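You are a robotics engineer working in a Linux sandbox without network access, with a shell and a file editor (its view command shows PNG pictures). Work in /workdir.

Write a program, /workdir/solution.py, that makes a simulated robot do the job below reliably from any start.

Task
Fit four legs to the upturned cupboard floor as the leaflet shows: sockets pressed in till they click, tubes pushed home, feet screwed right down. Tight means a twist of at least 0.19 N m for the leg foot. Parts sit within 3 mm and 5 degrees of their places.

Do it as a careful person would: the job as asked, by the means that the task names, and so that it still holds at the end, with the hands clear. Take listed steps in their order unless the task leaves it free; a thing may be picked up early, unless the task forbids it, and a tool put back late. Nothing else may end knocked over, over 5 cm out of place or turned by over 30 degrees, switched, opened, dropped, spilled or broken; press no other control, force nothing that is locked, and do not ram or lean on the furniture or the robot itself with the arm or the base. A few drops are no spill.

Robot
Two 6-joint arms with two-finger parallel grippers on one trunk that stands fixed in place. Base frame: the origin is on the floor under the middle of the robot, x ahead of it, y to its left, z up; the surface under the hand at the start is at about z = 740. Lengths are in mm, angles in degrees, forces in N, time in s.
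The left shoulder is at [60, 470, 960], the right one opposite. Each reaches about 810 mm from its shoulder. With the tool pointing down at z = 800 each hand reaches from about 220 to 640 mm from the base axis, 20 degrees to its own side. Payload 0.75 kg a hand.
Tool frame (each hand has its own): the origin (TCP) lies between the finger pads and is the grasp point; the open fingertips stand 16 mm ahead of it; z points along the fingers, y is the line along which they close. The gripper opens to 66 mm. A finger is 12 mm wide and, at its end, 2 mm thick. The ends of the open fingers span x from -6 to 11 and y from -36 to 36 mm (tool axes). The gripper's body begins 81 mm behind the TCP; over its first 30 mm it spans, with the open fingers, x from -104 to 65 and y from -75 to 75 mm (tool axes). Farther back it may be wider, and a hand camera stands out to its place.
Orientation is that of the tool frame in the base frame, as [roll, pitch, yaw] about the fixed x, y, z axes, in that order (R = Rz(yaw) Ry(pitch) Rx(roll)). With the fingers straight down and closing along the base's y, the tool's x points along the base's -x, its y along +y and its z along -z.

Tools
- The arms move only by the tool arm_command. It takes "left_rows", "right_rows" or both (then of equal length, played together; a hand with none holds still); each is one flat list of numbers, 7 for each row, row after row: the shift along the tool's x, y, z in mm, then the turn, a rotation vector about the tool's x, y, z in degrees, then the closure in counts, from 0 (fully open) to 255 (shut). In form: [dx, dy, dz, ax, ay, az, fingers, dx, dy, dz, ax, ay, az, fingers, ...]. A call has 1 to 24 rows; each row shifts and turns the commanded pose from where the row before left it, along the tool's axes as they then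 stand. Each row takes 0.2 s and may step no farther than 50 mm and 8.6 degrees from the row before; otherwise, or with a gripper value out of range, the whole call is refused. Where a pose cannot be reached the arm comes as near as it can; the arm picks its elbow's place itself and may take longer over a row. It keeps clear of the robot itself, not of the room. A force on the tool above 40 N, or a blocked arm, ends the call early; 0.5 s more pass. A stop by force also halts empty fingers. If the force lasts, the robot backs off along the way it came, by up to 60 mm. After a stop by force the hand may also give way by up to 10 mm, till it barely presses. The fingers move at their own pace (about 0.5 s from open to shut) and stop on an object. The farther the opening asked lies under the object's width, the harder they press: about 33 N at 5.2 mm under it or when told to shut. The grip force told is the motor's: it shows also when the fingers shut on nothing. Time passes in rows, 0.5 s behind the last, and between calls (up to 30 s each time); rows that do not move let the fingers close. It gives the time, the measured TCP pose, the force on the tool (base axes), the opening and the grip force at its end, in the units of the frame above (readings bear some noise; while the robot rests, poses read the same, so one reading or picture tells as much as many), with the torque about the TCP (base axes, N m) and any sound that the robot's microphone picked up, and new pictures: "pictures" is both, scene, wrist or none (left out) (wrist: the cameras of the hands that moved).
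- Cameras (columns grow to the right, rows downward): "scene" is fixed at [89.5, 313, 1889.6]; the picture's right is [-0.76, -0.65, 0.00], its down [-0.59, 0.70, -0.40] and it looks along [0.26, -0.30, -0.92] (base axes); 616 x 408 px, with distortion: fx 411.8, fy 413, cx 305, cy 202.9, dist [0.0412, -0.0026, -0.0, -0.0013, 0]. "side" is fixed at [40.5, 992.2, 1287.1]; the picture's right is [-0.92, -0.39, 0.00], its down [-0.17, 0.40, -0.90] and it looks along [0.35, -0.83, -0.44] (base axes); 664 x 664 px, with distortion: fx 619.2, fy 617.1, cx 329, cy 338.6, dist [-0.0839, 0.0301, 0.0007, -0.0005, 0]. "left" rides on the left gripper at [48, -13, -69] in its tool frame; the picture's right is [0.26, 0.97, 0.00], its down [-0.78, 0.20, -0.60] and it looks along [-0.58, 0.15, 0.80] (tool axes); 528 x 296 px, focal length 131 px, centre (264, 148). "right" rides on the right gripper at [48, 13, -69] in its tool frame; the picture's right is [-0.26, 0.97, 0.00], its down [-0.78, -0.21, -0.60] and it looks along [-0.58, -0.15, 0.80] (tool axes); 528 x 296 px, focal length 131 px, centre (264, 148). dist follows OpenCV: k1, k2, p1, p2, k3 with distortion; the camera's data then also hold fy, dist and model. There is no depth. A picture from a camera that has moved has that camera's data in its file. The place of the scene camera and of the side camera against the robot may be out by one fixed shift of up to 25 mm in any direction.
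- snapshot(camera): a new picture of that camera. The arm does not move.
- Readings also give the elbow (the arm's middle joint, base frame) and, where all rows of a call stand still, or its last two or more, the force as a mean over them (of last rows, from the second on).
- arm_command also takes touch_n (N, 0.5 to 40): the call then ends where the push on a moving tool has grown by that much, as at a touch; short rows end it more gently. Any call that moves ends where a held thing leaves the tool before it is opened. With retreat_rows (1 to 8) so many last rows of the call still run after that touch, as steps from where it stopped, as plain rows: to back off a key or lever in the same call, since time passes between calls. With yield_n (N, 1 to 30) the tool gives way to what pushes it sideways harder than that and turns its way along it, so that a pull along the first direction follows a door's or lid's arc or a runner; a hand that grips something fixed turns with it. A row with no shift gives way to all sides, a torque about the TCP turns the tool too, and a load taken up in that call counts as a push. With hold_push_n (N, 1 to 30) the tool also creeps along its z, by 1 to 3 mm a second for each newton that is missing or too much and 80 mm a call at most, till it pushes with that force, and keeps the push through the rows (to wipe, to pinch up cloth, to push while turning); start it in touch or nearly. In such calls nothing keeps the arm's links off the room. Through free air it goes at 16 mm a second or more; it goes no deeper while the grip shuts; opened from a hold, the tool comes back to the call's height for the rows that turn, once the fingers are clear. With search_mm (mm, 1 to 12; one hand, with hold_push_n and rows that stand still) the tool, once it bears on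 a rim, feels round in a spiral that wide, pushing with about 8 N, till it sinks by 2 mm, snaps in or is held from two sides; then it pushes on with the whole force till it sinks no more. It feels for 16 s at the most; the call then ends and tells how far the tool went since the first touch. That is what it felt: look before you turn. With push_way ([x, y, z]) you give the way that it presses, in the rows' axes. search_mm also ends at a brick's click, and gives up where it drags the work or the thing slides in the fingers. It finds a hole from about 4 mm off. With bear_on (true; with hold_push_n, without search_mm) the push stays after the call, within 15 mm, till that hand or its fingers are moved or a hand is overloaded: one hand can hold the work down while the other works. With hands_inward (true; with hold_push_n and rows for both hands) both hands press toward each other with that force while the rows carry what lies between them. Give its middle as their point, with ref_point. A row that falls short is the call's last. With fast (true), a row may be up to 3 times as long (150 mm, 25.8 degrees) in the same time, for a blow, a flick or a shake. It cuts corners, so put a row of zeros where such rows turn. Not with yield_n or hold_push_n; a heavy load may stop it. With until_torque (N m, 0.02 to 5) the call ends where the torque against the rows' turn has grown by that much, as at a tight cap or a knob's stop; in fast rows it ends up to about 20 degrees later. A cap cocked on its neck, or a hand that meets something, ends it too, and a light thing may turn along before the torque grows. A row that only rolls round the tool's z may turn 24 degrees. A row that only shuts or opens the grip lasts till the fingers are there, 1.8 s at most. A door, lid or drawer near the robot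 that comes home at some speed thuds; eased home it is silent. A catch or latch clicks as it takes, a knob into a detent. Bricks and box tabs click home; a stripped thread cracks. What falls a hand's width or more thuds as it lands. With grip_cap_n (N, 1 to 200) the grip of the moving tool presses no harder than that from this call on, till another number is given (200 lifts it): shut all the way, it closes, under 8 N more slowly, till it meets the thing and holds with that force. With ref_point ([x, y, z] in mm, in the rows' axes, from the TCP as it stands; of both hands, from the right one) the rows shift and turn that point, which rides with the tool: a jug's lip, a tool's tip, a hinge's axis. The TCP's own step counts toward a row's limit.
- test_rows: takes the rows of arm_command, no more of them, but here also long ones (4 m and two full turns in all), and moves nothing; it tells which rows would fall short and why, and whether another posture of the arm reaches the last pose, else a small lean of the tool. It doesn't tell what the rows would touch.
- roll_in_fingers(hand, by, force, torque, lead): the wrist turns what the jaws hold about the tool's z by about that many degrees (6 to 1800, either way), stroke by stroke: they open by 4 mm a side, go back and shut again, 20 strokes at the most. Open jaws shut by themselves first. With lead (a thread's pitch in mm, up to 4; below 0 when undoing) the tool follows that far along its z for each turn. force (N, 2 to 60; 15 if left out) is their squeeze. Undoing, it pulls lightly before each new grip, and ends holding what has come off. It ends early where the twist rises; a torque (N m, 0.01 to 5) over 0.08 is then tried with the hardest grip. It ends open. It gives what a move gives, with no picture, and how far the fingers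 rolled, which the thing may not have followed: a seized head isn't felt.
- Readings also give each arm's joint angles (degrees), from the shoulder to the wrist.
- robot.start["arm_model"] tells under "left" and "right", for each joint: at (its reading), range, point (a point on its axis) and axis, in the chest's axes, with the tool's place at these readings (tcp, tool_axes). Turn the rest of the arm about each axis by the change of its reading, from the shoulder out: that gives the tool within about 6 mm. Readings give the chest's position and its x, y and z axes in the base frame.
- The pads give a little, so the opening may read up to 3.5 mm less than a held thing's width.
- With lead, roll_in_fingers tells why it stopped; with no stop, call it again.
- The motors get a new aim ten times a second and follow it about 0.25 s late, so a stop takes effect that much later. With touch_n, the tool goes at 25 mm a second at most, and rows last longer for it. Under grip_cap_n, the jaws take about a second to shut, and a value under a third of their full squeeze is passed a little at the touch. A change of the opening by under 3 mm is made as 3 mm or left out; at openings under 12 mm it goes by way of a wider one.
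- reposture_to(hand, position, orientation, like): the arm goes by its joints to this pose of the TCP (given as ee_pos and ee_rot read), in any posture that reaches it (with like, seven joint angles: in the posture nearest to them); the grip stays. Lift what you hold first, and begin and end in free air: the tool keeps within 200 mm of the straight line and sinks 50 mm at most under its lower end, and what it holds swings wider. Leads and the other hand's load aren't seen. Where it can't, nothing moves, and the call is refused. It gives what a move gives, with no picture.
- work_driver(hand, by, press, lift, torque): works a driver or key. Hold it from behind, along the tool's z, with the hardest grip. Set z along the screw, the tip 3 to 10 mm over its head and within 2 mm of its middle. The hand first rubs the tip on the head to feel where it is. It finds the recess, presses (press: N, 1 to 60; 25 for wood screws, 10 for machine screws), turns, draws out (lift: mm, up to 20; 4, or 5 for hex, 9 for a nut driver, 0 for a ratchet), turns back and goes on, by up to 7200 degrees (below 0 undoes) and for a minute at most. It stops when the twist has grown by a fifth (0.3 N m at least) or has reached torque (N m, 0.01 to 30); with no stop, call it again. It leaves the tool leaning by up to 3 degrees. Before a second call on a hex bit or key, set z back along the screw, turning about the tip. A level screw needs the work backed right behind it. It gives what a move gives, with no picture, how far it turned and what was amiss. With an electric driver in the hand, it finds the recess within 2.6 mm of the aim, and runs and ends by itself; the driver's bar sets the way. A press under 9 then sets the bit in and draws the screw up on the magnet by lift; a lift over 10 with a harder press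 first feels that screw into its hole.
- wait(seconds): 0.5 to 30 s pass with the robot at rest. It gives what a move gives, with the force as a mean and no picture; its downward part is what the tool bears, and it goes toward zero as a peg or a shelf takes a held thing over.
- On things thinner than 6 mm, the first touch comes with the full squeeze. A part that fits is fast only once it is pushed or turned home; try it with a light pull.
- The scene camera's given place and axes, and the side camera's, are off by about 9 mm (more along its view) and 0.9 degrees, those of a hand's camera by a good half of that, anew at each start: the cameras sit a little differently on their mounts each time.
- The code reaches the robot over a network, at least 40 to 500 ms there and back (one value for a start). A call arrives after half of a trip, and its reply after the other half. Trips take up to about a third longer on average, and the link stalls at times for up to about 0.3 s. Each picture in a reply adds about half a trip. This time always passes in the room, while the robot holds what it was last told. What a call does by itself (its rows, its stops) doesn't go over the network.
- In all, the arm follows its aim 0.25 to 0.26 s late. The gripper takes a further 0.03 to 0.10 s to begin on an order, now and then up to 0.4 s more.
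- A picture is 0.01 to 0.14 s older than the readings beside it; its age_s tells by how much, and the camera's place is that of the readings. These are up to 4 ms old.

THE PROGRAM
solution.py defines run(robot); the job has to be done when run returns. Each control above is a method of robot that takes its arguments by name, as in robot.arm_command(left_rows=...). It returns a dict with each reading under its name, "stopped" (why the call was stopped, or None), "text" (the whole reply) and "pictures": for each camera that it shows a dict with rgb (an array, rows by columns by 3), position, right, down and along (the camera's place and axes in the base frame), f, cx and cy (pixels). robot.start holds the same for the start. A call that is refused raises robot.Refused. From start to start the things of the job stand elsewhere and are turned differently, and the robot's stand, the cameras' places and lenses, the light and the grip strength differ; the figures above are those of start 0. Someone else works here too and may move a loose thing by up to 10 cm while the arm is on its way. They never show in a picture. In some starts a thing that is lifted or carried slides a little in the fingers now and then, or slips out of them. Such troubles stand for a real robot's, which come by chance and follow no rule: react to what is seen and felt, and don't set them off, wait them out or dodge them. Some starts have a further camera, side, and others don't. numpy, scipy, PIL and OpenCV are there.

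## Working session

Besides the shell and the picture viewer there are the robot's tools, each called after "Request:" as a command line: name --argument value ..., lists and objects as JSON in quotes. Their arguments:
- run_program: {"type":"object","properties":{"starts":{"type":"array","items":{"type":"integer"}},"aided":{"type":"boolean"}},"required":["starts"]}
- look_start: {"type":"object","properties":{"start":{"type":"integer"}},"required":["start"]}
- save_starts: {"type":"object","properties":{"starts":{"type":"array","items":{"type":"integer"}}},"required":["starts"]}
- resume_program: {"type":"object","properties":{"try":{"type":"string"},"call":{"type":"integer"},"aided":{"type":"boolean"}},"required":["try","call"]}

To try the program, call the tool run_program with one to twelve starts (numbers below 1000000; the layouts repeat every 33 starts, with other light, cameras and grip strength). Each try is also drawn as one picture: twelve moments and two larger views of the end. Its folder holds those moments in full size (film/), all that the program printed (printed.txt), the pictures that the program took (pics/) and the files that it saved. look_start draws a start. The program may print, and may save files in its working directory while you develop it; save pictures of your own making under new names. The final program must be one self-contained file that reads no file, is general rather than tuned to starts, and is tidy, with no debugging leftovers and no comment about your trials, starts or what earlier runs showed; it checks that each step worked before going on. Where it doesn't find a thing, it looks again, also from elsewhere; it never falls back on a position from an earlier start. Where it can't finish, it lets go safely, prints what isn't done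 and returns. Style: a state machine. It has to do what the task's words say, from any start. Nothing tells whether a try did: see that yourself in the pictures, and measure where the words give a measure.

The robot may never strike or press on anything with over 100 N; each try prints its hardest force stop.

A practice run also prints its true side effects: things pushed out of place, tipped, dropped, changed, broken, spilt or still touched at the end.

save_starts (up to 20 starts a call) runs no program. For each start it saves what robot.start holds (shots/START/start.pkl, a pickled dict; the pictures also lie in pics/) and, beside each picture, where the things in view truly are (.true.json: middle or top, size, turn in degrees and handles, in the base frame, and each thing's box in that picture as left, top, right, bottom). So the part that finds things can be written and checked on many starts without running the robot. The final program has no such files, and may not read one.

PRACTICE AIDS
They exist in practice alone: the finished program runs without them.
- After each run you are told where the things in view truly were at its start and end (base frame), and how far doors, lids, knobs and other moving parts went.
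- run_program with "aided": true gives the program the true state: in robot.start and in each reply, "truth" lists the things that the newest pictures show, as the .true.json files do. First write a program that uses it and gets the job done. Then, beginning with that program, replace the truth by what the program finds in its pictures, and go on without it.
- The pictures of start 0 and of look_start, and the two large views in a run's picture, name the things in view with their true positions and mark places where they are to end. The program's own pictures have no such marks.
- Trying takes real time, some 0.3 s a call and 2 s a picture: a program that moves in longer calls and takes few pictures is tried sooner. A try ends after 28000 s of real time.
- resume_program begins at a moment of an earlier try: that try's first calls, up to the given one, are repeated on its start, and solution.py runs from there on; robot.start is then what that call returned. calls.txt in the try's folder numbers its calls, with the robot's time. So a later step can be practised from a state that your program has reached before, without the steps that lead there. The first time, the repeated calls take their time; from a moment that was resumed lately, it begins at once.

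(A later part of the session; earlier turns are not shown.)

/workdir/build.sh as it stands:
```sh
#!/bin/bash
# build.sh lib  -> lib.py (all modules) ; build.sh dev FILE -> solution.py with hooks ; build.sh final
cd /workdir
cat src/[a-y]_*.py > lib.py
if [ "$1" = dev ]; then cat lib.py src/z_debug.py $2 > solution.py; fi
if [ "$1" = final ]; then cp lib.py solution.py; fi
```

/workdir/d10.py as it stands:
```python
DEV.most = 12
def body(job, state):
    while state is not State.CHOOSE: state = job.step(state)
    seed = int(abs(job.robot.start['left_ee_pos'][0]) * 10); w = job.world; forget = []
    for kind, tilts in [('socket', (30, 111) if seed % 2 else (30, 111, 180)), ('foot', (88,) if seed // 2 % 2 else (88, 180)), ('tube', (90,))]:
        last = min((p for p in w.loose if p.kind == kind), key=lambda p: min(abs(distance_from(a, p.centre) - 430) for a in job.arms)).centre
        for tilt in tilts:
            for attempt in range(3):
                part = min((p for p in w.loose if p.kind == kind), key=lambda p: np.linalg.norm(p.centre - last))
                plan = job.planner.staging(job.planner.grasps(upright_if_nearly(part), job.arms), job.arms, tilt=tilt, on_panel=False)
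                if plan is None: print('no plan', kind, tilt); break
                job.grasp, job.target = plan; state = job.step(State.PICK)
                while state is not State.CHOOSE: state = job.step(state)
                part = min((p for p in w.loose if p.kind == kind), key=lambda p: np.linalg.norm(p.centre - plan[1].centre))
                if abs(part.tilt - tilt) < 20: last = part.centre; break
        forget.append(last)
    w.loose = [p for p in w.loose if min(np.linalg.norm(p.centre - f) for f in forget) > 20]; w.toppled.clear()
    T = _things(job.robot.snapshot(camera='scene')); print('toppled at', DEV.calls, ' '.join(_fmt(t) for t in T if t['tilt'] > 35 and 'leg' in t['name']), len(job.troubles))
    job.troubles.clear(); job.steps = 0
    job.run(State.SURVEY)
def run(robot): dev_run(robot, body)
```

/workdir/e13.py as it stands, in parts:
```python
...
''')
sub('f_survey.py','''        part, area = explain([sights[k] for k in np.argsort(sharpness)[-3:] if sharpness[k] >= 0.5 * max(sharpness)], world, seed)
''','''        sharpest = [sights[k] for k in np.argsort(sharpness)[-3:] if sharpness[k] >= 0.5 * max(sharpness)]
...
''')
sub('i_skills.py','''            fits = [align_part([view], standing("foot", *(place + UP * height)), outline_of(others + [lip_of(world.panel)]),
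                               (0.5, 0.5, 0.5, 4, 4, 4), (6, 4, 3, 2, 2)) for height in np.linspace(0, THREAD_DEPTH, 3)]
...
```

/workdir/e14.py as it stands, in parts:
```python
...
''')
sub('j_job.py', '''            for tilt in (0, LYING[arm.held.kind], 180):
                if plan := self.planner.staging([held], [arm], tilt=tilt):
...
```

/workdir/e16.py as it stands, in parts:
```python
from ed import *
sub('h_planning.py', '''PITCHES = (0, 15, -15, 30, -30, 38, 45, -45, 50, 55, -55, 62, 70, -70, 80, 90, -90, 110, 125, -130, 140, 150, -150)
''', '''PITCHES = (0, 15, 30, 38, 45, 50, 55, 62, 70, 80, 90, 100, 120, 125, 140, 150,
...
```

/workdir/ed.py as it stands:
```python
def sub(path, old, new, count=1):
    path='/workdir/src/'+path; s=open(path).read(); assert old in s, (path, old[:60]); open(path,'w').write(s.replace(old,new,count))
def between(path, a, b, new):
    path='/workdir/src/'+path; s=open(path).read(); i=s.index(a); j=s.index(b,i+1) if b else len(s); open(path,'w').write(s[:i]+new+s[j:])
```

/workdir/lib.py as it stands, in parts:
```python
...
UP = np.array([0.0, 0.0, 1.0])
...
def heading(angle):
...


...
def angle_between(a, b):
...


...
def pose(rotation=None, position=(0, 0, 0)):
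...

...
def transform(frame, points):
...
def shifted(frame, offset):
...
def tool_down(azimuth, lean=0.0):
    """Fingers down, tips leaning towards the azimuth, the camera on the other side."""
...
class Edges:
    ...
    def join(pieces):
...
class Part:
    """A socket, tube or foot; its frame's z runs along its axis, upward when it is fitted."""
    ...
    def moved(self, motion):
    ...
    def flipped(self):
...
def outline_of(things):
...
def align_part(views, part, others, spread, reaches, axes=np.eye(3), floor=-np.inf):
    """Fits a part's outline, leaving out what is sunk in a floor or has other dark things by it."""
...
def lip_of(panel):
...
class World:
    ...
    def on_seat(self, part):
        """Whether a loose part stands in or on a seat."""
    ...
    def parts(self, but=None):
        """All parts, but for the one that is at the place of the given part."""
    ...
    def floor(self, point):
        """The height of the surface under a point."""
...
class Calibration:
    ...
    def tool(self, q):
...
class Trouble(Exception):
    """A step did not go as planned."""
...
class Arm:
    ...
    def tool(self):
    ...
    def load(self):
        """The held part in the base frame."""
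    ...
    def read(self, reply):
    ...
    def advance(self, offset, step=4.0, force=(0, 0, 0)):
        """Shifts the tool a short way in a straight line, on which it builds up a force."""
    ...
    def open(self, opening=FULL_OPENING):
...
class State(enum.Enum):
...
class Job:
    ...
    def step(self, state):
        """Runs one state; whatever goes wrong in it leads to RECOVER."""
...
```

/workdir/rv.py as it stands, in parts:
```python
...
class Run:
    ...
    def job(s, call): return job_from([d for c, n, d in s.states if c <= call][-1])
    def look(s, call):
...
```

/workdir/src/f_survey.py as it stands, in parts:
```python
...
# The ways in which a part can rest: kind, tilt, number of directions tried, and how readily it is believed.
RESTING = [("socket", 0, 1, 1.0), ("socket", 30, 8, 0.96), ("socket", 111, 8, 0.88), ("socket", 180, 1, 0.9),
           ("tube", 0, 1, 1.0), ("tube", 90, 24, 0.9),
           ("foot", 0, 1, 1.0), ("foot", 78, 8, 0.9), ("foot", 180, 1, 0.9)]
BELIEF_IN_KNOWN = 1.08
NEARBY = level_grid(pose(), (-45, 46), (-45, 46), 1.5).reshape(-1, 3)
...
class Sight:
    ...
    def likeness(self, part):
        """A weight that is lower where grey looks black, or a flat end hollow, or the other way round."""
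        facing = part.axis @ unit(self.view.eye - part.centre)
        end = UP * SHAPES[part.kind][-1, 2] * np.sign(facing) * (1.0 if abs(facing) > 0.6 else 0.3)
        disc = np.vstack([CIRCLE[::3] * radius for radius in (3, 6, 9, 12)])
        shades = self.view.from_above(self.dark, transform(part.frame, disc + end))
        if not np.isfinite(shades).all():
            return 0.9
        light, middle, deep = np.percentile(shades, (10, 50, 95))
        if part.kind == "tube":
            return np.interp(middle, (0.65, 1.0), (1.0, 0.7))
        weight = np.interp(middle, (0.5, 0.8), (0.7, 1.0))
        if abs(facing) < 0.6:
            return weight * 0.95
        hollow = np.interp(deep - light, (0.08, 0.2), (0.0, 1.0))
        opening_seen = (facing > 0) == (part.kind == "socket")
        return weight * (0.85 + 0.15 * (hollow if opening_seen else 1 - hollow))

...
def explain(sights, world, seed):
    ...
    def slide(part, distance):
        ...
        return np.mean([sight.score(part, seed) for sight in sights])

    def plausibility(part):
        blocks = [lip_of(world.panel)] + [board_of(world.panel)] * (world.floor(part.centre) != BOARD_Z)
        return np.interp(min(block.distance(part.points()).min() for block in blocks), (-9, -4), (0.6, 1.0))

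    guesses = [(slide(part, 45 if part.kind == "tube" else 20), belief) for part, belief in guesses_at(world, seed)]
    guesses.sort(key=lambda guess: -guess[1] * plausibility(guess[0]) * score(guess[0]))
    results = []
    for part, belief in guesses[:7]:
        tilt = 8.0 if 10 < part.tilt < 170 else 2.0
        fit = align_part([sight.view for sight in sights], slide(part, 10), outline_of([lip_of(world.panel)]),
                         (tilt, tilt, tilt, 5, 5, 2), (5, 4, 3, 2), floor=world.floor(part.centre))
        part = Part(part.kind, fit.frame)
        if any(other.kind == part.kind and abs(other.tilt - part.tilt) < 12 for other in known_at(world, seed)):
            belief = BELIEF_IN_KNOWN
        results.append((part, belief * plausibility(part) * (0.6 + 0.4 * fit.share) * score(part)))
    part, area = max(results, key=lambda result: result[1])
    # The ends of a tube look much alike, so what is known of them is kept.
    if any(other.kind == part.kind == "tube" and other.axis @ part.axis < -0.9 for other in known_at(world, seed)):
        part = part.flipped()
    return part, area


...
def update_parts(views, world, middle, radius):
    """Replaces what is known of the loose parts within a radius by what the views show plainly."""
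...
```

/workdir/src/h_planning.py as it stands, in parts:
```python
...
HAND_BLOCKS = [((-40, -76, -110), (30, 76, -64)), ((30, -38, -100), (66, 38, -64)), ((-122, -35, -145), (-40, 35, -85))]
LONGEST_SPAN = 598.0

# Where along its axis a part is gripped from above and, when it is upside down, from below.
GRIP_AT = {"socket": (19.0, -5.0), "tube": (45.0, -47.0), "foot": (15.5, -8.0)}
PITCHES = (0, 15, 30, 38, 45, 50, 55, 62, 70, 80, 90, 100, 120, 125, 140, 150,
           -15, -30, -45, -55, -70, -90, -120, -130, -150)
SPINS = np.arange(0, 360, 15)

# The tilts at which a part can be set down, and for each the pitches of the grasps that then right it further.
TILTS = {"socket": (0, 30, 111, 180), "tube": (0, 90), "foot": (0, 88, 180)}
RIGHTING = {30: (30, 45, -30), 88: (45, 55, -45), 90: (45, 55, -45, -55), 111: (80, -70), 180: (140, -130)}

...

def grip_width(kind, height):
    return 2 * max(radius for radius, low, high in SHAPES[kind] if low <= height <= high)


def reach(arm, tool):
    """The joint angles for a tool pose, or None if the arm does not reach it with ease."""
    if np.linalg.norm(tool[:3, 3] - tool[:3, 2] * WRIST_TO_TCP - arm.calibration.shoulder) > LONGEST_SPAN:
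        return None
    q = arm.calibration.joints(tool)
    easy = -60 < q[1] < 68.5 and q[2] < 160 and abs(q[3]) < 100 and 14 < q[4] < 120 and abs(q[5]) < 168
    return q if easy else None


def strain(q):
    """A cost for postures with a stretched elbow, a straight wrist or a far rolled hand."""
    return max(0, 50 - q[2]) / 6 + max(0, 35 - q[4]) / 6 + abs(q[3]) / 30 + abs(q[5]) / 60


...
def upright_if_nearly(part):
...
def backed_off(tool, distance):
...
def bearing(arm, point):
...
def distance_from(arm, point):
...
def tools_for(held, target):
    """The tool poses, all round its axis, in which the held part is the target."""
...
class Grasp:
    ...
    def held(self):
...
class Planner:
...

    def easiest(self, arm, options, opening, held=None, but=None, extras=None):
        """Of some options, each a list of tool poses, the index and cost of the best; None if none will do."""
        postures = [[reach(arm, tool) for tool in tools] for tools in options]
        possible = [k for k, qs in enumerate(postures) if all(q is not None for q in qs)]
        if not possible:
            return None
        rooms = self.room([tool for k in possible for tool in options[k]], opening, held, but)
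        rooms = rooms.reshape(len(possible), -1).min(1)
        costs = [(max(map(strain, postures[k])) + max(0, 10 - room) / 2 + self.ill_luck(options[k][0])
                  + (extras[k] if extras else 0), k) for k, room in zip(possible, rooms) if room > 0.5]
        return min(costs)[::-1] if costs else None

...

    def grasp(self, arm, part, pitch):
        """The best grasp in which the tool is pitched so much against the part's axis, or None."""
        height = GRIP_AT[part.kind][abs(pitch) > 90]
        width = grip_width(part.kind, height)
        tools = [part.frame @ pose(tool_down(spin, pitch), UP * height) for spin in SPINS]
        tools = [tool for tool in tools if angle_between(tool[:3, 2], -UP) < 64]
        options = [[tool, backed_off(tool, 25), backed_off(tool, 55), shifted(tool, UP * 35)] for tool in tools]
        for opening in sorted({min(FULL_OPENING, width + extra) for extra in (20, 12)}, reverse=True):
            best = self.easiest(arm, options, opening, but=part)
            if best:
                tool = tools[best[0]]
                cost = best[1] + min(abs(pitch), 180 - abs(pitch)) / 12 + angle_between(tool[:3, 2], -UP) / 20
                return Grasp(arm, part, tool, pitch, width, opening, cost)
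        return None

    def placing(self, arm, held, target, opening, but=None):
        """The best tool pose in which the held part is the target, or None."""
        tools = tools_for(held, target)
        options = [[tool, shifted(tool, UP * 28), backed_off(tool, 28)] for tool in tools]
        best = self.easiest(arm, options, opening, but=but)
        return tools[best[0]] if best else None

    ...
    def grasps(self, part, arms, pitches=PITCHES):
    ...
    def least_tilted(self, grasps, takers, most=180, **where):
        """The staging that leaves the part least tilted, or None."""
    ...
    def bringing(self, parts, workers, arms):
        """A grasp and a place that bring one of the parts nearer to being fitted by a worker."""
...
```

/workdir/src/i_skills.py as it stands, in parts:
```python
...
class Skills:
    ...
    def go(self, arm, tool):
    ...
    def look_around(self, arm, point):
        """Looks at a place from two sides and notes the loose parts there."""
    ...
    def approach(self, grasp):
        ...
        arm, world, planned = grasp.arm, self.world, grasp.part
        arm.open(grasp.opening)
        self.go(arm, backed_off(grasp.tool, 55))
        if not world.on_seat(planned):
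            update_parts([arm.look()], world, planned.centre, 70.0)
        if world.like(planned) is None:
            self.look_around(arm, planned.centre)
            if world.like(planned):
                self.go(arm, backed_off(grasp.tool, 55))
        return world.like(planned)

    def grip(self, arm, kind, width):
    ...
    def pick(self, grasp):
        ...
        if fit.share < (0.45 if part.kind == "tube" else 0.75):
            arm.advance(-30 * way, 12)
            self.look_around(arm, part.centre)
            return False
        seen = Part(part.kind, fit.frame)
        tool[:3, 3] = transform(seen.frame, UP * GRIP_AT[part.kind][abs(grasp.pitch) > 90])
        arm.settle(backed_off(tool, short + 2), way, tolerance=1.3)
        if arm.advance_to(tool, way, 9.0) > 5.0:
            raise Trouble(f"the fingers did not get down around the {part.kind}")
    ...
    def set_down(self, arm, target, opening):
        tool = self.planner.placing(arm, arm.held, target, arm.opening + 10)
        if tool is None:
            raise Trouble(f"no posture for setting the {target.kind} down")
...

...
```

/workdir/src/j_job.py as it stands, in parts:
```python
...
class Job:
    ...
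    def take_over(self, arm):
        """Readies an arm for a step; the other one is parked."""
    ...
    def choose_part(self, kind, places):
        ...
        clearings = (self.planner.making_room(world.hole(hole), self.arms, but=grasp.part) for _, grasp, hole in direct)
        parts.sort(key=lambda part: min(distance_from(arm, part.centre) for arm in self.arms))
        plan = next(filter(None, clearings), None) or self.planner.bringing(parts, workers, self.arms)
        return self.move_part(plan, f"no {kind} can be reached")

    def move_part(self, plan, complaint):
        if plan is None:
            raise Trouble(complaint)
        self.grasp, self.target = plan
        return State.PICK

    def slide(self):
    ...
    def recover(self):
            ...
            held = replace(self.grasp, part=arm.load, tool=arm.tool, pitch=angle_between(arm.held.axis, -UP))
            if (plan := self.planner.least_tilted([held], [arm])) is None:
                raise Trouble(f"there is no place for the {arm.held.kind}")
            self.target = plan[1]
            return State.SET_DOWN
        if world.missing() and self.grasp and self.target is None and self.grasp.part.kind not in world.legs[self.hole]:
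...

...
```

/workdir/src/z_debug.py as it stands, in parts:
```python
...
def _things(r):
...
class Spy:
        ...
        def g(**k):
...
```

```bash
cd /workdir && cat > t47.py <<'E'
import pickle, numpy as np, collections, itertools
rows = pickle.load(open('feat.pkl', 'rb'))
def run(B, a, per, top, hollow_fix, verbose=False):
    bad = collections.Counter()
    for (tag, c, res, name, call, _), cands in rows:
        if not cands: continue
        def like(r): return max(r['like'], 0.95) if hollow_fix and r['c'] == 's180' and r['like'] >= 0.84 else r['like']
        cs = sorted(cands, key=lambda r: -r['pre'] * B[r['c']])
        cs = [r for k, r in enumerate(cs) if k < top or r['nth'] <= per]
        f = lambda r: B[r['c']] * r['plaus'] * (1 - a + a * r['share']) * r['area'] * like(r)
        best = max(cs, key=f)
        got = best['c2'].replace('t180', 't0') if f(best) > 600 else 'none'
        if got != c:
            bad[c + '>' + got] += 1
            if verbose: print(tag[:4], c, got, name[-9:], call, ' | '.join('%s a%4.0f l%.2f s%.2f n%d g%.1f' % (r['c'], r['area'], r['like'], r['share'], r['found'], r['gap']) for r in [best] + sorted([r for r in cs if r['c'] == c], key=f)[-1:]))
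    return bad
B0 = dict(s0=1, s30=.96, s90=.88, s180=.9, t0=1, t90=.9, f0=1, f90=.9, f180=.9)
if __name__ == '__main__':
  for a, per, top, hf, s30 in itertools.product((.4, .55, .7), (0, 1), (7, 3), (0, 1), (.96, .99)):
    if (per, top) in ((0, 3), (1, 7)): continue
    bad = run(dict(B0, s30=s30), a, per, top, hf); print(a, per, top, hf, s30, sum(bad.values()), dict(bad))
E
python3 t47.py
```

```text
0.4 0 7 0 0.96 42 {'s30>f180': 1, 't90>none': 2, 'f90>s90': 2, 'f90>s30': 2, 'f90>f180': 2, 's30>t90': 1, 's30>s0': 5, 's0>s30': 2, 'f0>t90': 1, 't0>t90': 1, 'f0>f90': 1, 's180>s30': 5, 's180>s0': 10, 's30>none': 1, 't0>f0': 1, 't0>none': 4, 's0>t90': 1}
0.4 0 7 0 0.99 42 {'s30>f180': 1, 't90>none': 2, 'f90>s90': 2, 'f90>s30': 3, 'f90>f180': 1, 's30>t90': 1, 's30>s0': 4, 's0>s30': 2, 'f0>t90': 1, 't0>t90': 1, 'f0>f90': 1, 's180>s30': 6, 's180>s0': 10, 's30>none': 1, 't0>f0': 1, 't0>none': 4, 's0>t90': 1}
0.4 0 7 1 0.96 32 {'s30>f180': 1, 't90>none': 2, 'f90>s90': 2, 'f90>s30': 2, 'f90>f180': 2, 's30>t90': 1, 's30>s0': 5, 's0>s30': 1, 'f0>t90': 1, 't0>t90': 1, 's0>s180': 1, 'f0>f90': 1, 's180>s30': 1, 's180>s0': 4, 's30>none': 1, 't0>f0': 1, 't0>none': 4, 's0>t90': 1}
0.4 0 7 1 0.99 31 {'s30>f180': 1, 't90>none': 2, 'f90>s90': 2, 'f90>s30': 3, 'f90>f180': 1, 's30>t90': 1, 's30>s0': 4, 's0>s30': 1, 'f0>t90': 1, 't0>t90': 1, 's0>s180': 1, 'f0>f90': 1, 's180>s30': 1, 's180>s0': 4, 's30>none': 1, 't0>f0': 1, 't0>none': 4, 's0>t90': 1}
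0.4 1 3 0 0.96 47 {'s30>f180': 1, 't90>none': 2, 'f90>s90': 2, 'f90>s30': 2, 'f90>f180': 2, 's30>t90': 2, 's30>s0': 8, 's0>f0': 1, 'f0>t90': 1, 't0>t90': 1, 's0>s30': 1, 'f0>f90': 1, 's180>s30': 5, 's180>f0': 2, 's180>s0': 10, 's30>none': 1, 't0>none': 4, 's0>t90': 1}
0.4 1 3 0 0.99 46 {'s30>f180': 1, 't90>none': 2, 'f90>s90': 2, 'f90>s30': 3, 'f90>f180': 1, 's30>t90': 2, 's30>s0': 7, 's0>s30': 2, 'f0>t90': 1, 't0>t90': 1, 'f0>f90': 1, 's180>s30': 6, 's180>f0': 1, 's180>s0': 10, 's30>none': 1, 't0>none': 4, 's0>t90': 1}
0.4 1 3 1 0.96 35 {'s30>f180': 1, 't90>none': 2, 'f90>s90': 2, 'f90>s30': 2, 'f90>f180': 2, 's30>s180': 1, 's30>t90': 2, 's30>s0': 8, 's0>f0': 1, 'f0>t90': 1, 't0>t90': 1, 's0>s180': 1, 'f0>f90': 1, 's180>s30': 1, 's180>s0': 3, 's30>none': 1, 't0>none': 4, 's0>t90': 1}
0.4 1 3 1 0.99 33 {'s30>f180': 1, 't90>none': 2, 'f90>s90': 2, 'f90>s30': 3, 'f90>f180': 1, 's30>t90': 2, 's30>s0': 7, 's0>s30': 1, 'f0>t90': 1, 't0>t90': 1, 's0>s180': 1, 'f0>f90': 1, 's180>s30': 1, 's180>s0': 3, 's30>none': 1, 't0>none': 4, 's0>t90': 1}
0.55 0 7 0 0.96 36 {'s30>f180': 1, 't90>none': 2, 'f90>s90': 2, 'f90>s30': 2, 'f90>f180': 2, 's30>s0': 5, 's0>s30': 1, 'f0>t90': 1, 't0>t90': 1, 's0>s180': 1, 'f0>f90': 1, 's180>s30': 1, 's180>s0': 10, 's30>none': 1, 't0>f0': 1, 't0>none': 4}
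0.55 0 7 0 0.99 36 {'s30>f180': 1, 't90>none': 2, 'f90>s90': 2, 'f90>s30': 2, 'f90>f180': 2, 's30>s0': 3, 's0>s30': 1, 'f0>t90': 1, 't0>t90': 1, 's0>s180': 1, 'f0>f90': 1, 's180>s30': 3, 's180>s0': 10, 's30>none': 1, 't0>f0': 1, 't0>none': 4}
0.55 0 7 1 0.96 27 {'s30>f180': 1, 't90>none': 2, 'f90>s90': 2, 'f90>s30': 2, 'f90>f180': 2, 's30>s0': 5, 's0>s30': 1, 'f0>t90': 1, 't0>t90': 1, 's0>s180': 1, 'f0>f90': 1, 's180>s30': 1, 's180>s0': 1, 's30>none': 1, 't0>f0': 1, 't0>none': 4}
0.55 0 7 1 0.99 25 {'s30>f180': 1, 't90>none': 2, 'f90>s90': 2, 'f90>s30': 2, 'f90>f180': 2, 's30>s0': 3, 's0>s30': 1, 'f0>t90': 1, 't0>t90': 1, 's0>s180': 1, 'f0>f90': 1, 's180>s30': 1, 's180>s0': 1, 's30>none': 1, 't0>f0': 1, 't0>none': 4}
0.55 1 3 0 0.96 44 {'s30>f180': 2, 't90>none': 2, 'f90>s90': 2, 'f90>s30': 2, 'f90>f180': 2, 's30>s0': 7, 's0>f0': 1, 'f0>t90': 1, 't0>t90': 1, 's0>s180': 1, 'f0>f90': 1, 's180>s30': 1, 's180>f0': 9, 's180>s0': 6, 's30>none': 1, 't0>none': 4, 's30>t90': 1}
0.55 1 3 0 0.99 42 {'s30>f180': 2, 't90>none': 2, 'f90>s90': 2, 'f90>s30': 2, 'f90>f180': 2, 's30>s0': 5, 's0>s30': 1, 'f0>t90': 1, 't0>t90': 1, 's0>s180': 1, 'f0>f90': 1, 's180>s30': 2, 's180>f0': 8, 's180>s0': 6, 's30>none': 1, 't0>none': 4, 's30>t90': 1}
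0.55 1 3 1 0.96 30 {'s30>f180': 2, 't90>none': 2, 'f90>s90': 2, 'f90>s30': 2, 'f90>f180': 2, 's30>s180': 1, 's30>s0': 7, 's0>f0': 1, 'f0>t90': 1, 't0>t90': 1, 's0>s180': 1, 'f0>f90': 1, 's180>s30': 1, 's30>none': 1, 't0>none': 4, 's30>t90': 1}
0.55 1 3 1 0.99 27 {'s30>f180': 2, 't90>none': 2, 'f90>s90': 2, 'f90>s30': 2, 'f90>f180': 2, 's30>s0': 5, 's0>s30': 1, 'f0>t90': 1, 't0>t90': 1, 's0>s180': 1, 'f0>f90': 1, 's180>s30': 1, 's30>none': 1, 't0>none': 4, 's30>t90': 1}
0.7 0 7 0 0.96 27 {'s30>f180': 1, 't90>none': 2, 'f90>s90': 2, 'f90>s30': 2, 'f90>f180': 2, 's30>s0': 5, 's0>s30': 1, 'f0>none': 1, 't0>t90': 1, 's0>s180': 1, 'f0>f90': 1, 's180>s30': 1, 's180>s0': 1, 's30>none': 1, 't0>f0': 1, 't0>none': 4}
0.7 0 7 0 0.99 25 {'s30>f180': 1, 't90>none': 2, 'f90>s90': 2, 'f90>s30': 2, 'f90>f180': 2, 's30>s0': 3, 's0>s30': 1, 'f0>none': 1, 't0>t90': 1, 's0>s180': 1, 'f0>f90': 1, 's180>s30': 1, 's180>s0': 1, 's30>none': 1, 't0>f0': 1, 't0>none': 4}
0.7 0 7 1 0.96 27 {'s30>f180': 1, 't90>none': 2, 'f90>s90': 2, 'f90>s30': 2, 'f90>f180': 2, 's30>s0': 5, 's0>s30': 1, 'f0>none': 1, 't0>t90': 1, 's0>s180': 1, 'f0>f90': 1, 's180>s30': 1, 's180>s0': 1, 's30>none': 1, 't0>f0': 1, 't0>none': 4}
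0.7 0 7 1 0.99 25 {'s30>f180': 1, 't90>none': 2, 'f90>s90': 2, 'f90>s30': 2, 'f90>f180': 2, 's30>s0': 3, 's0>s30': 1, 'f0>none': 1, 't0>t90': 1, 's0>s180': 1, 'f0>f90': 1, 's180>s30': 1, 's180>s0': 1, 's30>none': 1, 't0>f0': 1, 't0>none': 4}
0.7 1 3 0 0.96 39 {'s30>f180': 3, 't90>none': 2, 'f90>s90': 2, 'f90>s30': 2, 'f90>f180': 2, 's30>s0': 6, 's0>s30': 1, 'f0>none': 1, 't0>t90': 1, 's0>s180': 1, 'f0>f90': 1, 's180>s30': 1, 's180>f0': 10, 's30>none': 1, 't0>none': 4, 's30>s180': 1}
0.7 1 3 0 0.99 37 {'s30>f180': 3, 't90>none': 2, 'f90>s90': 2, 'f90>s30': 2, 'f90>f180': 2, 's30>s0': 4, 's0>s30': 1, 'f0>none': 1, 't0>t90': 1, 's0>s180': 1, 'f0>f90': 1, 's180>s30': 1, 's180>f0': 10, 's30>none': 1, 't0>none': 4, 's30>s180': 1}
0.7 1 3 1 0.96 30 {'s30>f180': 3, 't90>none': 2, 'f90>s90': 2, 'f90>s30': 2, 'f90>f180': 2, 's30>s180': 2, 's30>s0': 6, 's0>s30': 1, 'f0>none': 1, 't0>t90': 1, 's0>s180': 1, 'f0>f90': 1, 's180>s30': 1, 's30>none': 1, 't0>none': 4}
0.7 1 3 1 0.99 27 {'s30>f180': 3, 't90>none': 2, 'f90>s90': 2, 'f90>s30': 2, 'f90>f180': 2, 's30>s0': 4, 's0>s30': 1, 'f0>none': 1, 't0>t90': 1, 's0>s180': 1, 'f0>f90': 1, 's180>s30': 1, 's30>none': 1, 't0>none': 4, 's30>s180': 1}
```

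```bash
cd /workdir && python3 -c "
from t47 import *
run(dict(B0, s30=.98), .55, 0, 7, 1, True)"
```

```text
appr s30 f180 44_start1 147 f180 a2686 l0.95 s0.48 n40 g-2.3 | s30 a2325 l1.00 s0.34 n42 g-1.0
appr t90 none 4_start11 612 t90 a 485 l1.00 s0.86 n100 g0.6 | t90 a 485 l1.00 s0.86 n100 g0.6
look f90 s90 4_start13 278 s90 a1790 l0.95 s0.52 n56 g0.1 | f90 a1612 l0.95 s0.33 n31 g-0.1
appr f90 s30 4_start13 354 s30 a1876 l1.00 s0.36 n43 g-0.8 | f90 a1634 l0.95 s0.22 n21 g0.6
appr f90 f180 4_start13 517 f180 a1395 l1.00 s0.49 n34 g-1.9 | f90 a1354 l0.95 s0.30 n28 g-1.0
look f90 s90 4_start13 529 s90 a1782 l0.95 s0.45 n49 g0.5 | f90 a1625 l0.95 s0.37 n34 g-0.1
appr f90 s30 4_start13 567 s30 a1560 l1.00 s0.25 n28 g-2.2 | f90 a1504 l0.95 s0.29 n25 g0.8
appr f90 f180 4_start13 619 f180 a1662 l1.00 s0.51 n37 g-0.0
look s30 s0 4_start13 2485 s0 a2194 l1.00 s1.00 n79 g0.2 | s30 a2214 l1.00 s1.00 n75 g0.4
look s0 s30 44_start2 81 s30 a1115 l0.90 s0.83 n24 g16.0 | s0 a1036 l0.90 s0.43 n15 g-0.0
look f0 t90 44_start2 103 t90 a1584 l0.90 s0.23 n67 g-4.5
look t0 t90 44_start2 107 t90 a2888 l0.71 s0.39 n101 g3.4
appr s0 s180 44_start2 121 s180 a3128 l0.85 s0.90 n54 g3.8
appr f0 f90 44_start2 159 f90 a3950 l1.00 s0.38 n29 g2.0 | f0 a3349 l0.95 s0.39 n34 g-1.9
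look s180 s30 4_start24 369 s30 a1777 l1.00 s0.97 n150 g-3.6
look s180 s0 4_start24 582 s0 a2132 l1.00 s0.62 n155 g6.1
appr s30 none 4_start25 664 s30 a 495 l1.00 s0.98 n114 g-1.5 | s30 a 495 l1.00 s0.98 n114 g-1.5
appr t0 f0 4_start31 219 f0 a2276 l0.70 s0.75 n51 g0.7
appr t0 none 2_start34 411 t90 a-958 l0.90 s0.06 n1 g-0.0
look s30 s0 1_start12 167 s0 a2197 l1.00 s0.92 n72 g-0.4 | s30 a2191 l1.00 s0.92 n69 g-0.8
appr s30 s0 1_start12 208 s0 a2046 l1.00 s0.87 n104 g-0.7 | s30 a2051 l1.00 s0.88 n106 g-0.4
appr t0 none 1_start26 339 t0 a 548 l1.00 s1.00 n110 g-3.1 | t0 a 548 l1.00 s1.00 n110 g-3.1
appr t0 none 41_start3 347 t0 a-142 l1.00 s0.72 n64 g-1.7 | t0 a-142 l1.00 s0.72 n64 g-1.7
appr t90 none 41_start3 454 f0 a 678 l0.94 s0.62 n21 g-1.0 | t90 a 806 l0.70 s0.67 n26 g-1.5
look s30 s0 41_start4 73 s0 a2304 l1.00 s0.91 n75 g0.9 | s30 a2302 l1.00 s0.93 n67 g0.9
appr t0 none 41_start7 417 f90 a  -7 l0.95 s0.23 n21 g16.4 | t0 a -83 l0.80 s0.80 n102 g-2.3
```

```bash
cd /workdir && cat > e17.py <<'E'
from ed import *
# perception of toppled parts
sub('f_survey.py', '''RESTING = [("socket", 0, 1, 1.0), ("socket", 30, 8, 0.96), ("socket", 111, 8, 0.88), ("socket", 180, 1, 0.9),
           ("tube", 0, 1, 1.0), ("tube", 90, 24, 0.9),
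           ("foot", 0, 1, 1.0), ("foot", 78, 8, 0.9), ("foot", 180, 1, 0.9)]
''', '''RESTING = [("socket", 0, 1, 1.0), ("socket", 30, 8, 0.98), ("socket", 111, 12, 0.88), ("socket", 180, 1, 0.9),
           ("tube", 0, 1, 1.0), ("tube", 90, 24, 0.9),
           ("foot", 0, 1, 1.0), ("foot", 78, 16, 0.9), ("foot", 180, 1, 0.9)]
''')
sub('f_survey.py', '''        if abs(facing) < 0.6:
            return weight * 0.95
''', '''        if abs(facing) < 0.6 or (part.kind == "socket" and facing < 0):
            return weight * 0.95
''')
sub('f_survey.py', '''        tilt = 8.0 if 10 < part.tilt < 170 else 2.0
        fit = align_part([sight.view for sight in sights], slide(part, 10), outline_of([lip_of(world.panel)]),
                         (tilt, tilt, tilt, 5, 5, 2), (5, 4, 3, 2), floor=world.floor(part.centre))
''', '''        turns = (8, 8, 8) if 10 < part.tilt < 60 else (2, 2, 12) if 60 < part.tilt < 170 else (2, 2, 2)
        fit = align_part([sight.view for sight in sights], slide(part, 10), outline_of([lip_of(world.panel)]),
                         (*turns, 5, 5, 2), (5, 4, 3, 2), floor=world.floor(part.centre))
''')
sub('f_survey.py', '(0.6 + 0.4 * fit.share)', '(0.45 + 0.55 * fit.share)')
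# shallow grips
sub('h_planning.py', '''SPINS = np.arange(0, 360, 15)
''', '''SPINS = np.arange(0, 360, 15)

# A part that is far off or lies on its side is gripped this much nearer to the fingertips.
SHALLOW = 6.0
''')
sub('h_planning.py', '''        tools = [part.frame @ pose(tool_down(spin, pitch), UP * height) for spin in SPINS]
        tools = [tool for tool in tools if angle_between(tool[:3, 2], -UP) < 64]
''', '''        tools = [part.frame @ pose(tool_down(spin, pitch), UP * height) for spin in SPINS]
        short = SHALLOW if abs(pitch) > 45 or part.tilt > 60 else 0.0
        tools = [backed_off(tool, short) for tool in tools if angle_between(tool[:3, 2], -UP) < 64]
''')
sub('h_planning.py', '''    def placing(self, arm, held, target, opening, but=None):
        """The best tool pose in which the held part is the target, or None."""
        tools = tools_for(held, target)
        options = [[tool, shifted(tool, UP * 28), backed_off(tool, 28)] for tool in tools]
''', '''    def placing(self, arm, held, target, opening, but=None, gap=2.0):
        """The best tool pose in which the held part is the target, or at most a gap above it; or None."""
        tools = tools_for(held, target)
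        options = [[shifted(tool, UP * gap), shifted(tool, UP * 28), backed_off(tool, 28)] for tool in tools]
''')
sub('i_skills.py', '''        tool = self.planner.placing(arm, arm.held, target, arm.opening + 10)
''', '''        tool = self.planner.placing(arm, arm.held, target, arm.opening + 10, gap=9.0)
''')
sub('i_skills.py', '''        arm.open(grasp.opening)
        self.go(arm, backed_off(grasp.tool, 55))
        if not world.on_seat(planned):
            update_parts([arm.look()], world, planned.centre, 70.0)
        if world.like(planned) is None:
            self.look_around(arm, planned.centre)
            if world.like(planned):
                self.go(arm, backed_off(grasp.tool, 55))
''', '''        arm.open(grasp.opening)
        self.go(arm, backed_off(grasp.tool, 55))
        if not world.on_seat(planned):
            update_parts([arm.look()], world, planned.centre, 70.0)
        if world.like(planned) is None:
            self.look_around(arm, planned.centre)
            if world.like(planned):
                arm.open(grasp.opening)
                self.go(arm, backed_off(grasp.tool, 55))
''')
sub('i_skills.py', '''            arm.advance(-30 * way, 12)
            self.look_around(arm, part.centre)
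            return False
        seen = Part(part.kind, fit.frame)
        tool[:3, 3] = transform(seen.frame, UP * GRIP_AT[part.kind][abs(grasp.pitch) > 90])
''', '''            arm.advance(-30 * way, 12)
            world.loose.remove(part)
            self.look_around(arm, part.centre)
            return False
        seen, point = Part(part.kind, fit.frame), UP * GRIP_AT[part.kind][abs(grasp.pitch) > 90]
        tool[:3, 3] += transform(seen.frame, point) - transform(upright_if_nearly(part).frame, point)
''')
E
python3 e17.py && ./build.sh lib && cat > t44.py <<'E'
from tr import *
from rv import *
r = Run('044_start24'); job = r.job(951); w = job.world
part = upright_if_nearly([p for p in w.loose if p.kind == 'socket'][0]); arm = job.arms[0]
for extra in (0, 3, 6, 9, 12, 15):
    p = part.moved(pose(None, extra * heading(bearing(arm, part.centre)))); w.loose = [q for q in w.loose if q.kind != 'socket'] + [p]
    gs = job.planner.grasps(p, job.arms); plan = job.planner.bringing([p], job.arms[1:], job.arms)
    print(round(distance_from(arm, p.centre)), [(g.pitch, reach(arm, g.tool)[[1, 4]].round(1).tolist()) for g in gs], plan and plan[1].centre)
E
python3 t44.py
```

```text
735 [(50, [67.4, 20.9])] [400.  -80.  778.5]
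738 [(50, [68.4, 21.9])] [400.  -80.  778.5]
741 [] None
744 [] None
747 [] None
750 [] None
```

```bash
cd /workdir && cat > e18.py <<'E'
from ed import *
sub('h_planning.py', '''LONGEST_SPAN = 598.0
''', '''LONGEST_SPAN = 598.0

# How low the shoulder joint goes with ease, and at the utmost to fetch a far part.
EASY_DIP, UTMOST_DIP = 68.5, 69.5
''')
sub('h_planning.py', '''def reach(arm, tool):''', '''def reach(arm, tool, dip=EASY_DIP):''')
sub('h_planning.py', '''-60 < q[1] < 68.5 and''', '''-60 < q[1] < dip and''')
sub('h_planning.py', '''    """A cost for postures with a stretched elbow, a straight wrist or a far rolled hand."""
    return max(0, 50 - q[2]) / 6 + max(0, 35 - q[4]) / 6 + abs(q[3]) / 30 + abs(q[5]) / 60
''', '''    """A cost for postures with a low shoulder, a stretched elbow, a straight wrist or a far rolled hand."""
    return (3 * max(0, q[1] - EASY_DIP) + max(0, 50 - q[2]) / 6 + max(0, 35 - q[4]) / 6
            + abs(q[3]) / 30 + abs(q[5]) / 60)
''')
sub('h_planning.py', '''but=None, extras=None):''', '''but=None, extras=None, dip=EASY_DIP):''')
sub('h_planning.py', '''[[reach(arm, tool) for tool in tools] for tools in options]''', '''[[reach(arm, tool, dip) for tool in tools] for tools in options]''')
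sub('h_planning.py', '''            best = self.easiest(arm, options, opening, but=part)
''', '''            best = self.easiest(arm, options, opening, but=part, dip=UTMOST_DIP if short else EASY_DIP)
''')
sub('h_planning.py', '''    def grasp(self, arm, part, pitch):''', '''    def failures_at(self, part):
        return sum(np.linalg.norm(mishap[:3, 3] - part.centre) < 70 for mishap in self.world.mishaps)

    def grasp(self, arm, part, pitch):''')
sub('j_job.py', '''        parts.sort(key=lambda part: min(distance_from(arm, part.centre) for arm in self.arms))
''', '''        parts.sort(key=lambda part: min(distance_from(arm, part.centre) for arm in self.arms)
                   + 150 * self.planner.failures_at(part))
''')
E
python3 e18.py && ./build.sh lib && sed -i 's/reach(arm, g.tool)/reach(arm, g.tool, 70)/' t44.py && python3 t44.py; grep -n "own_lean < 60" src/h_planning.py
```

```text
735 [(50, [67.4, 20.9])] [400.  -80.  778.5]
738 [(50, [68.4, 21.9])] [400.  -80.  778.5]
741 [(50, [69.4, 23.0])] [400.  -80.  778.5]
744 [] None
747 [] None
750 [] None
325:            if far[k] < 574 and own_lean < 60 and new:
```

```bash
cd /workdir && cat > e19.py <<'E'
from ed import *
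sub('h_planning.py', '''# Where along its axis a part is gripped from above and, when it is upside down, from below.
GRIP_AT = {"socket": (19.0, -5.0), "tube": (45.0, -47.0), "foot": (15.5, -8.0)}
''', '''# Where along its axis a part is gripped from above, from the side and from below.
GRIP_AT = {"socket": (19.0, 15.0, -5.0), "tube": (45.0, 35.0, -47.0), "foot": (15.5, 15.5, -8.0)}
''')
sub('h_planning.py', '''def grip_width(kind, height):''', '''def grip_height(kind, pitch):
    return GRIP_AT[kind][(abs(pitch) > 55) + (abs(pitch) > 90)]


def grip_width(kind, height):''')
sub('h_planning.py', '''        height = GRIP_AT[part.kind][abs(pitch) > 90]
''', '''        height = grip_height(part.kind, pitch)
''')
sub('i_skills.py', '''UP * GRIP_AT[part.kind][abs(grasp.pitch) > 90]''', '''UP * grip_height(part.kind, grasp.pitch)''')
sub('j_job.py', '''        return self.move_part(plan, f"no {kind} can be reached")
''', '''        if plan is None:
            self.take_over(min(self.arms, key=lambda arm: distance_from(arm, parts[0].centre)))
            self.skills.look_around(self.arm, parts[0].centre)
        return self.move_part(plan, f"no {kind} can be reached")
''')
sub('j_job.py', '''            if (plan := self.planner.least_tilted([held], [arm])) is None:
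                raise Trouble(f"there is no place for the {arm.held.kind}")
            self.target = plan[1]
''', '''            plan = self.planner.least_tilted([held], [arm])
            self.target = plan[1] if plan else self.grasp.part
''')
E
python3 e19.py && ./build.sh lib && python3 lint.py; sed -i 's/DISTS = .*/DISTS = [200, 240, 300, 450, 560, 600, 640, 680, 710, 730, 740]/' far.py; OMP_NUM_THREADS=1 python3 far.py; OMP_NUM_THREADS=1 python3 sim.py > sim.out; grep -c OK sim.out; grep -v OK sim.out
```

```text
unused: []
2501 lines
                   [200, 240, 300, 450, 560, 600, 640, 680, 710, 730, 740]
socket 0 0            2    2    2    2    2    2    2    2    2    2    2  1s
foot 0 0              2    2    2    2    2    2    2    2    2    2    -  1s
tube 0 0              2    2    2    2    2    2    2    2    2    2    2  1s
socket 30 0           2    2    2    2    2    2    2    3    3    -    -  1s
socket 30 45          2    2    2    2    2    2    2    2    3    3    -  1s
socket 30 90          2    2    2    2    2    2    2    2    2    2    -  1s
socket 30 135         2    2    2    2    2    2    2    2    2    2    2  1s
socket 30 180         2    2    2    2    2    2    2    2    2    2    -  1s
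socket 30 225         2    2    2    2    2    2    2    2    2    2    2  1s
socket 30 270         2    2    2    2    2    2    2    2    2    2    -  1s
socket 30 315         2    2    2    2    2    2    2    2    3    3    -  1s
tube 90 0             2    2    2    3    3    3    3    3    3    3    3  1s
tube 90 45            2    2    2    3    3    3    3    3    -    -    -  1s
tube 90 90            2    2    2    2    2    3    3    -    -    -    -  1s
tube 90 180           3    3    3    3    3    3    3    2    2    2    2  1s
foot 78 0             2    2    2    2    3    3    3    3    3    3    3  2s
foot 78 45            2    2    2    2    2    3    3    3    3    -    -  2s
foot 78 90            2    2    2    2    2    2    2    3    -    -    -  2s
foot 78 180           3    3    3    2    2    2    2    2    2    2    2  3s
socket 111 0          3    3    3    4    4    4    4    4    4    -    -  1s
socket 111 45         3    3    3    3    4    4    4    4    4    -    -  1s
socket 111 90         3    3    3    3    3    3    4    4    -    -    -  1s
socket 111 180        4    4    4    3    3    3    3    3    3    3    -  2s
foot 180 0            3    3    3    3    3    3    3    3    3    3    -  2s
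socket 180 0          4    4    4    4    4    4    4    4    4    4    -  2s
33
```

```bash
cd /workdir && time OMP_NUM_THREADS=1 python3 cls.py 044 042 041
```

```text
approach  f0    {'f0': 126, 'f90': 1} tilt rms 0.6
approach  f90   {'f90': 9, 's30': 1} tilt rms 1.5
approach  s0    {'s0': 155} tilt rms 0.9
approach  s180  {'s30': 5, 's180': 4, 's0': 1} tilt rms 0.7
approach  s30   {'s30': 34, 'none': 1, 's0': 1} tilt rms 1.7
approach  s90   {'s90': 5} tilt rms 0.4
approach  t0    {'t0': 177, 'f0': 2, 'none': 1, 'f180': 1} tilt rms 0.8
approach  t90   {'t90': 7, 'none': 1} tilt rms 1.3
look_at   f0    {'f0': 88, 'none': 3} tilt rms 1.1
look_at   f90   {'f90': 8, 's30': 6} tilt rms 1.2
look_at   s0    {'s0': 58, 'none': 3} tilt rms 1.0
look_at   s180  {'s0': 9, 's30': 1} tilt rms 0.0
look_at   s30   {'s30': 23, 's0': 3} tilt rms 2.7
look_at   t0    {'t0': 57, 't90': 1, 'none': 1} tilt rms 0.8
look_at   t90   {'t90': 19} tilt rms 3.1
real	3m21.667s
user	6m18.817s
sys	0m3.104s
```

```bash
cd /workdir && cat > e20.py <<'E'
from ed import *
sub('f_survey.py', '''    results = []
    for part, belief in guesses[:7]:
''', '''    ways = [(part.kind, round(part.tilt)) for part, _ in guesses]
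    varied = [guess for k, guess in enumerate(guesses) if ways[:k].count(ways[k]) < 3]
    results = []
    for part, belief in varied[:8]:
''')
E
python3 e20.py && ./build.sh lib && time OMP_NUM_THREADS=1 python3 cls.py 044 042 041
```

```text
approach  f0    {'f0': 126, 'f90': 1} tilt rms 0.6
approach  f90   {'f90': 10} tilt rms 1.5
approach  s0    {'s0': 154, 's180': 1} tilt rms 0.9
approach  s180  {'s180': 10} tilt rms 0.6
approach  s30   {'s30': 33, 'f180': 1, 'none': 1, 's0': 1} tilt rms 1.8
approach  s90   {'s90': 5} tilt rms 0.4
approach  t0    {'t0': 180, 'f0': 1} tilt rms 0.8
approach  t90   {'t90': 7, 'none': 1} tilt rms 1.4
look_at   f0    {'f0': 88, 'none': 3} tilt rms 1.1
look_at   f90   {'f90': 14} tilt rms 1.2
look_at   s0    {'s0': 58, 'none': 3} tilt rms 1.0
look_at   s180  {'s180': 9, 's30': 1} tilt rms 0.6
look_at   s30   {'s30': 23, 's0': 3} tilt rms 2.7
look_at   t0    {'t0': 57, 't90': 1, 'none': 1} tilt rms 0.8
look_at   t90   {'t90': 19} tilt rms 3.3
real	3m3.362s
user	5m51.638s
sys	0m2.267s
```

```bash
cd /workdir && python3 - <<'E'
s = open('d10.py').read()
s = s.replace("T = _things(job.robot.snapshot(camera='scene'));", "T = _things(job.robot.snapshot(camera='scene')) or [];")
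s = s.replace("    job.run(State.SURVEY)\n", "    state = job.step(State.SURVEY)\n    if seed // 4 % 2: w.loose = [p.flipped() if p.kind == 'tube' and p.tilt > 60 else p for p in w.loose]; print('flipped')\n    job.run(state)\n")
s = s.replace("DEV.most = 12", "DEV.most = 10")
open('d10.py', 'w').write(s)
E
./build.sh dev d10.py
```

```text
(no output)
```

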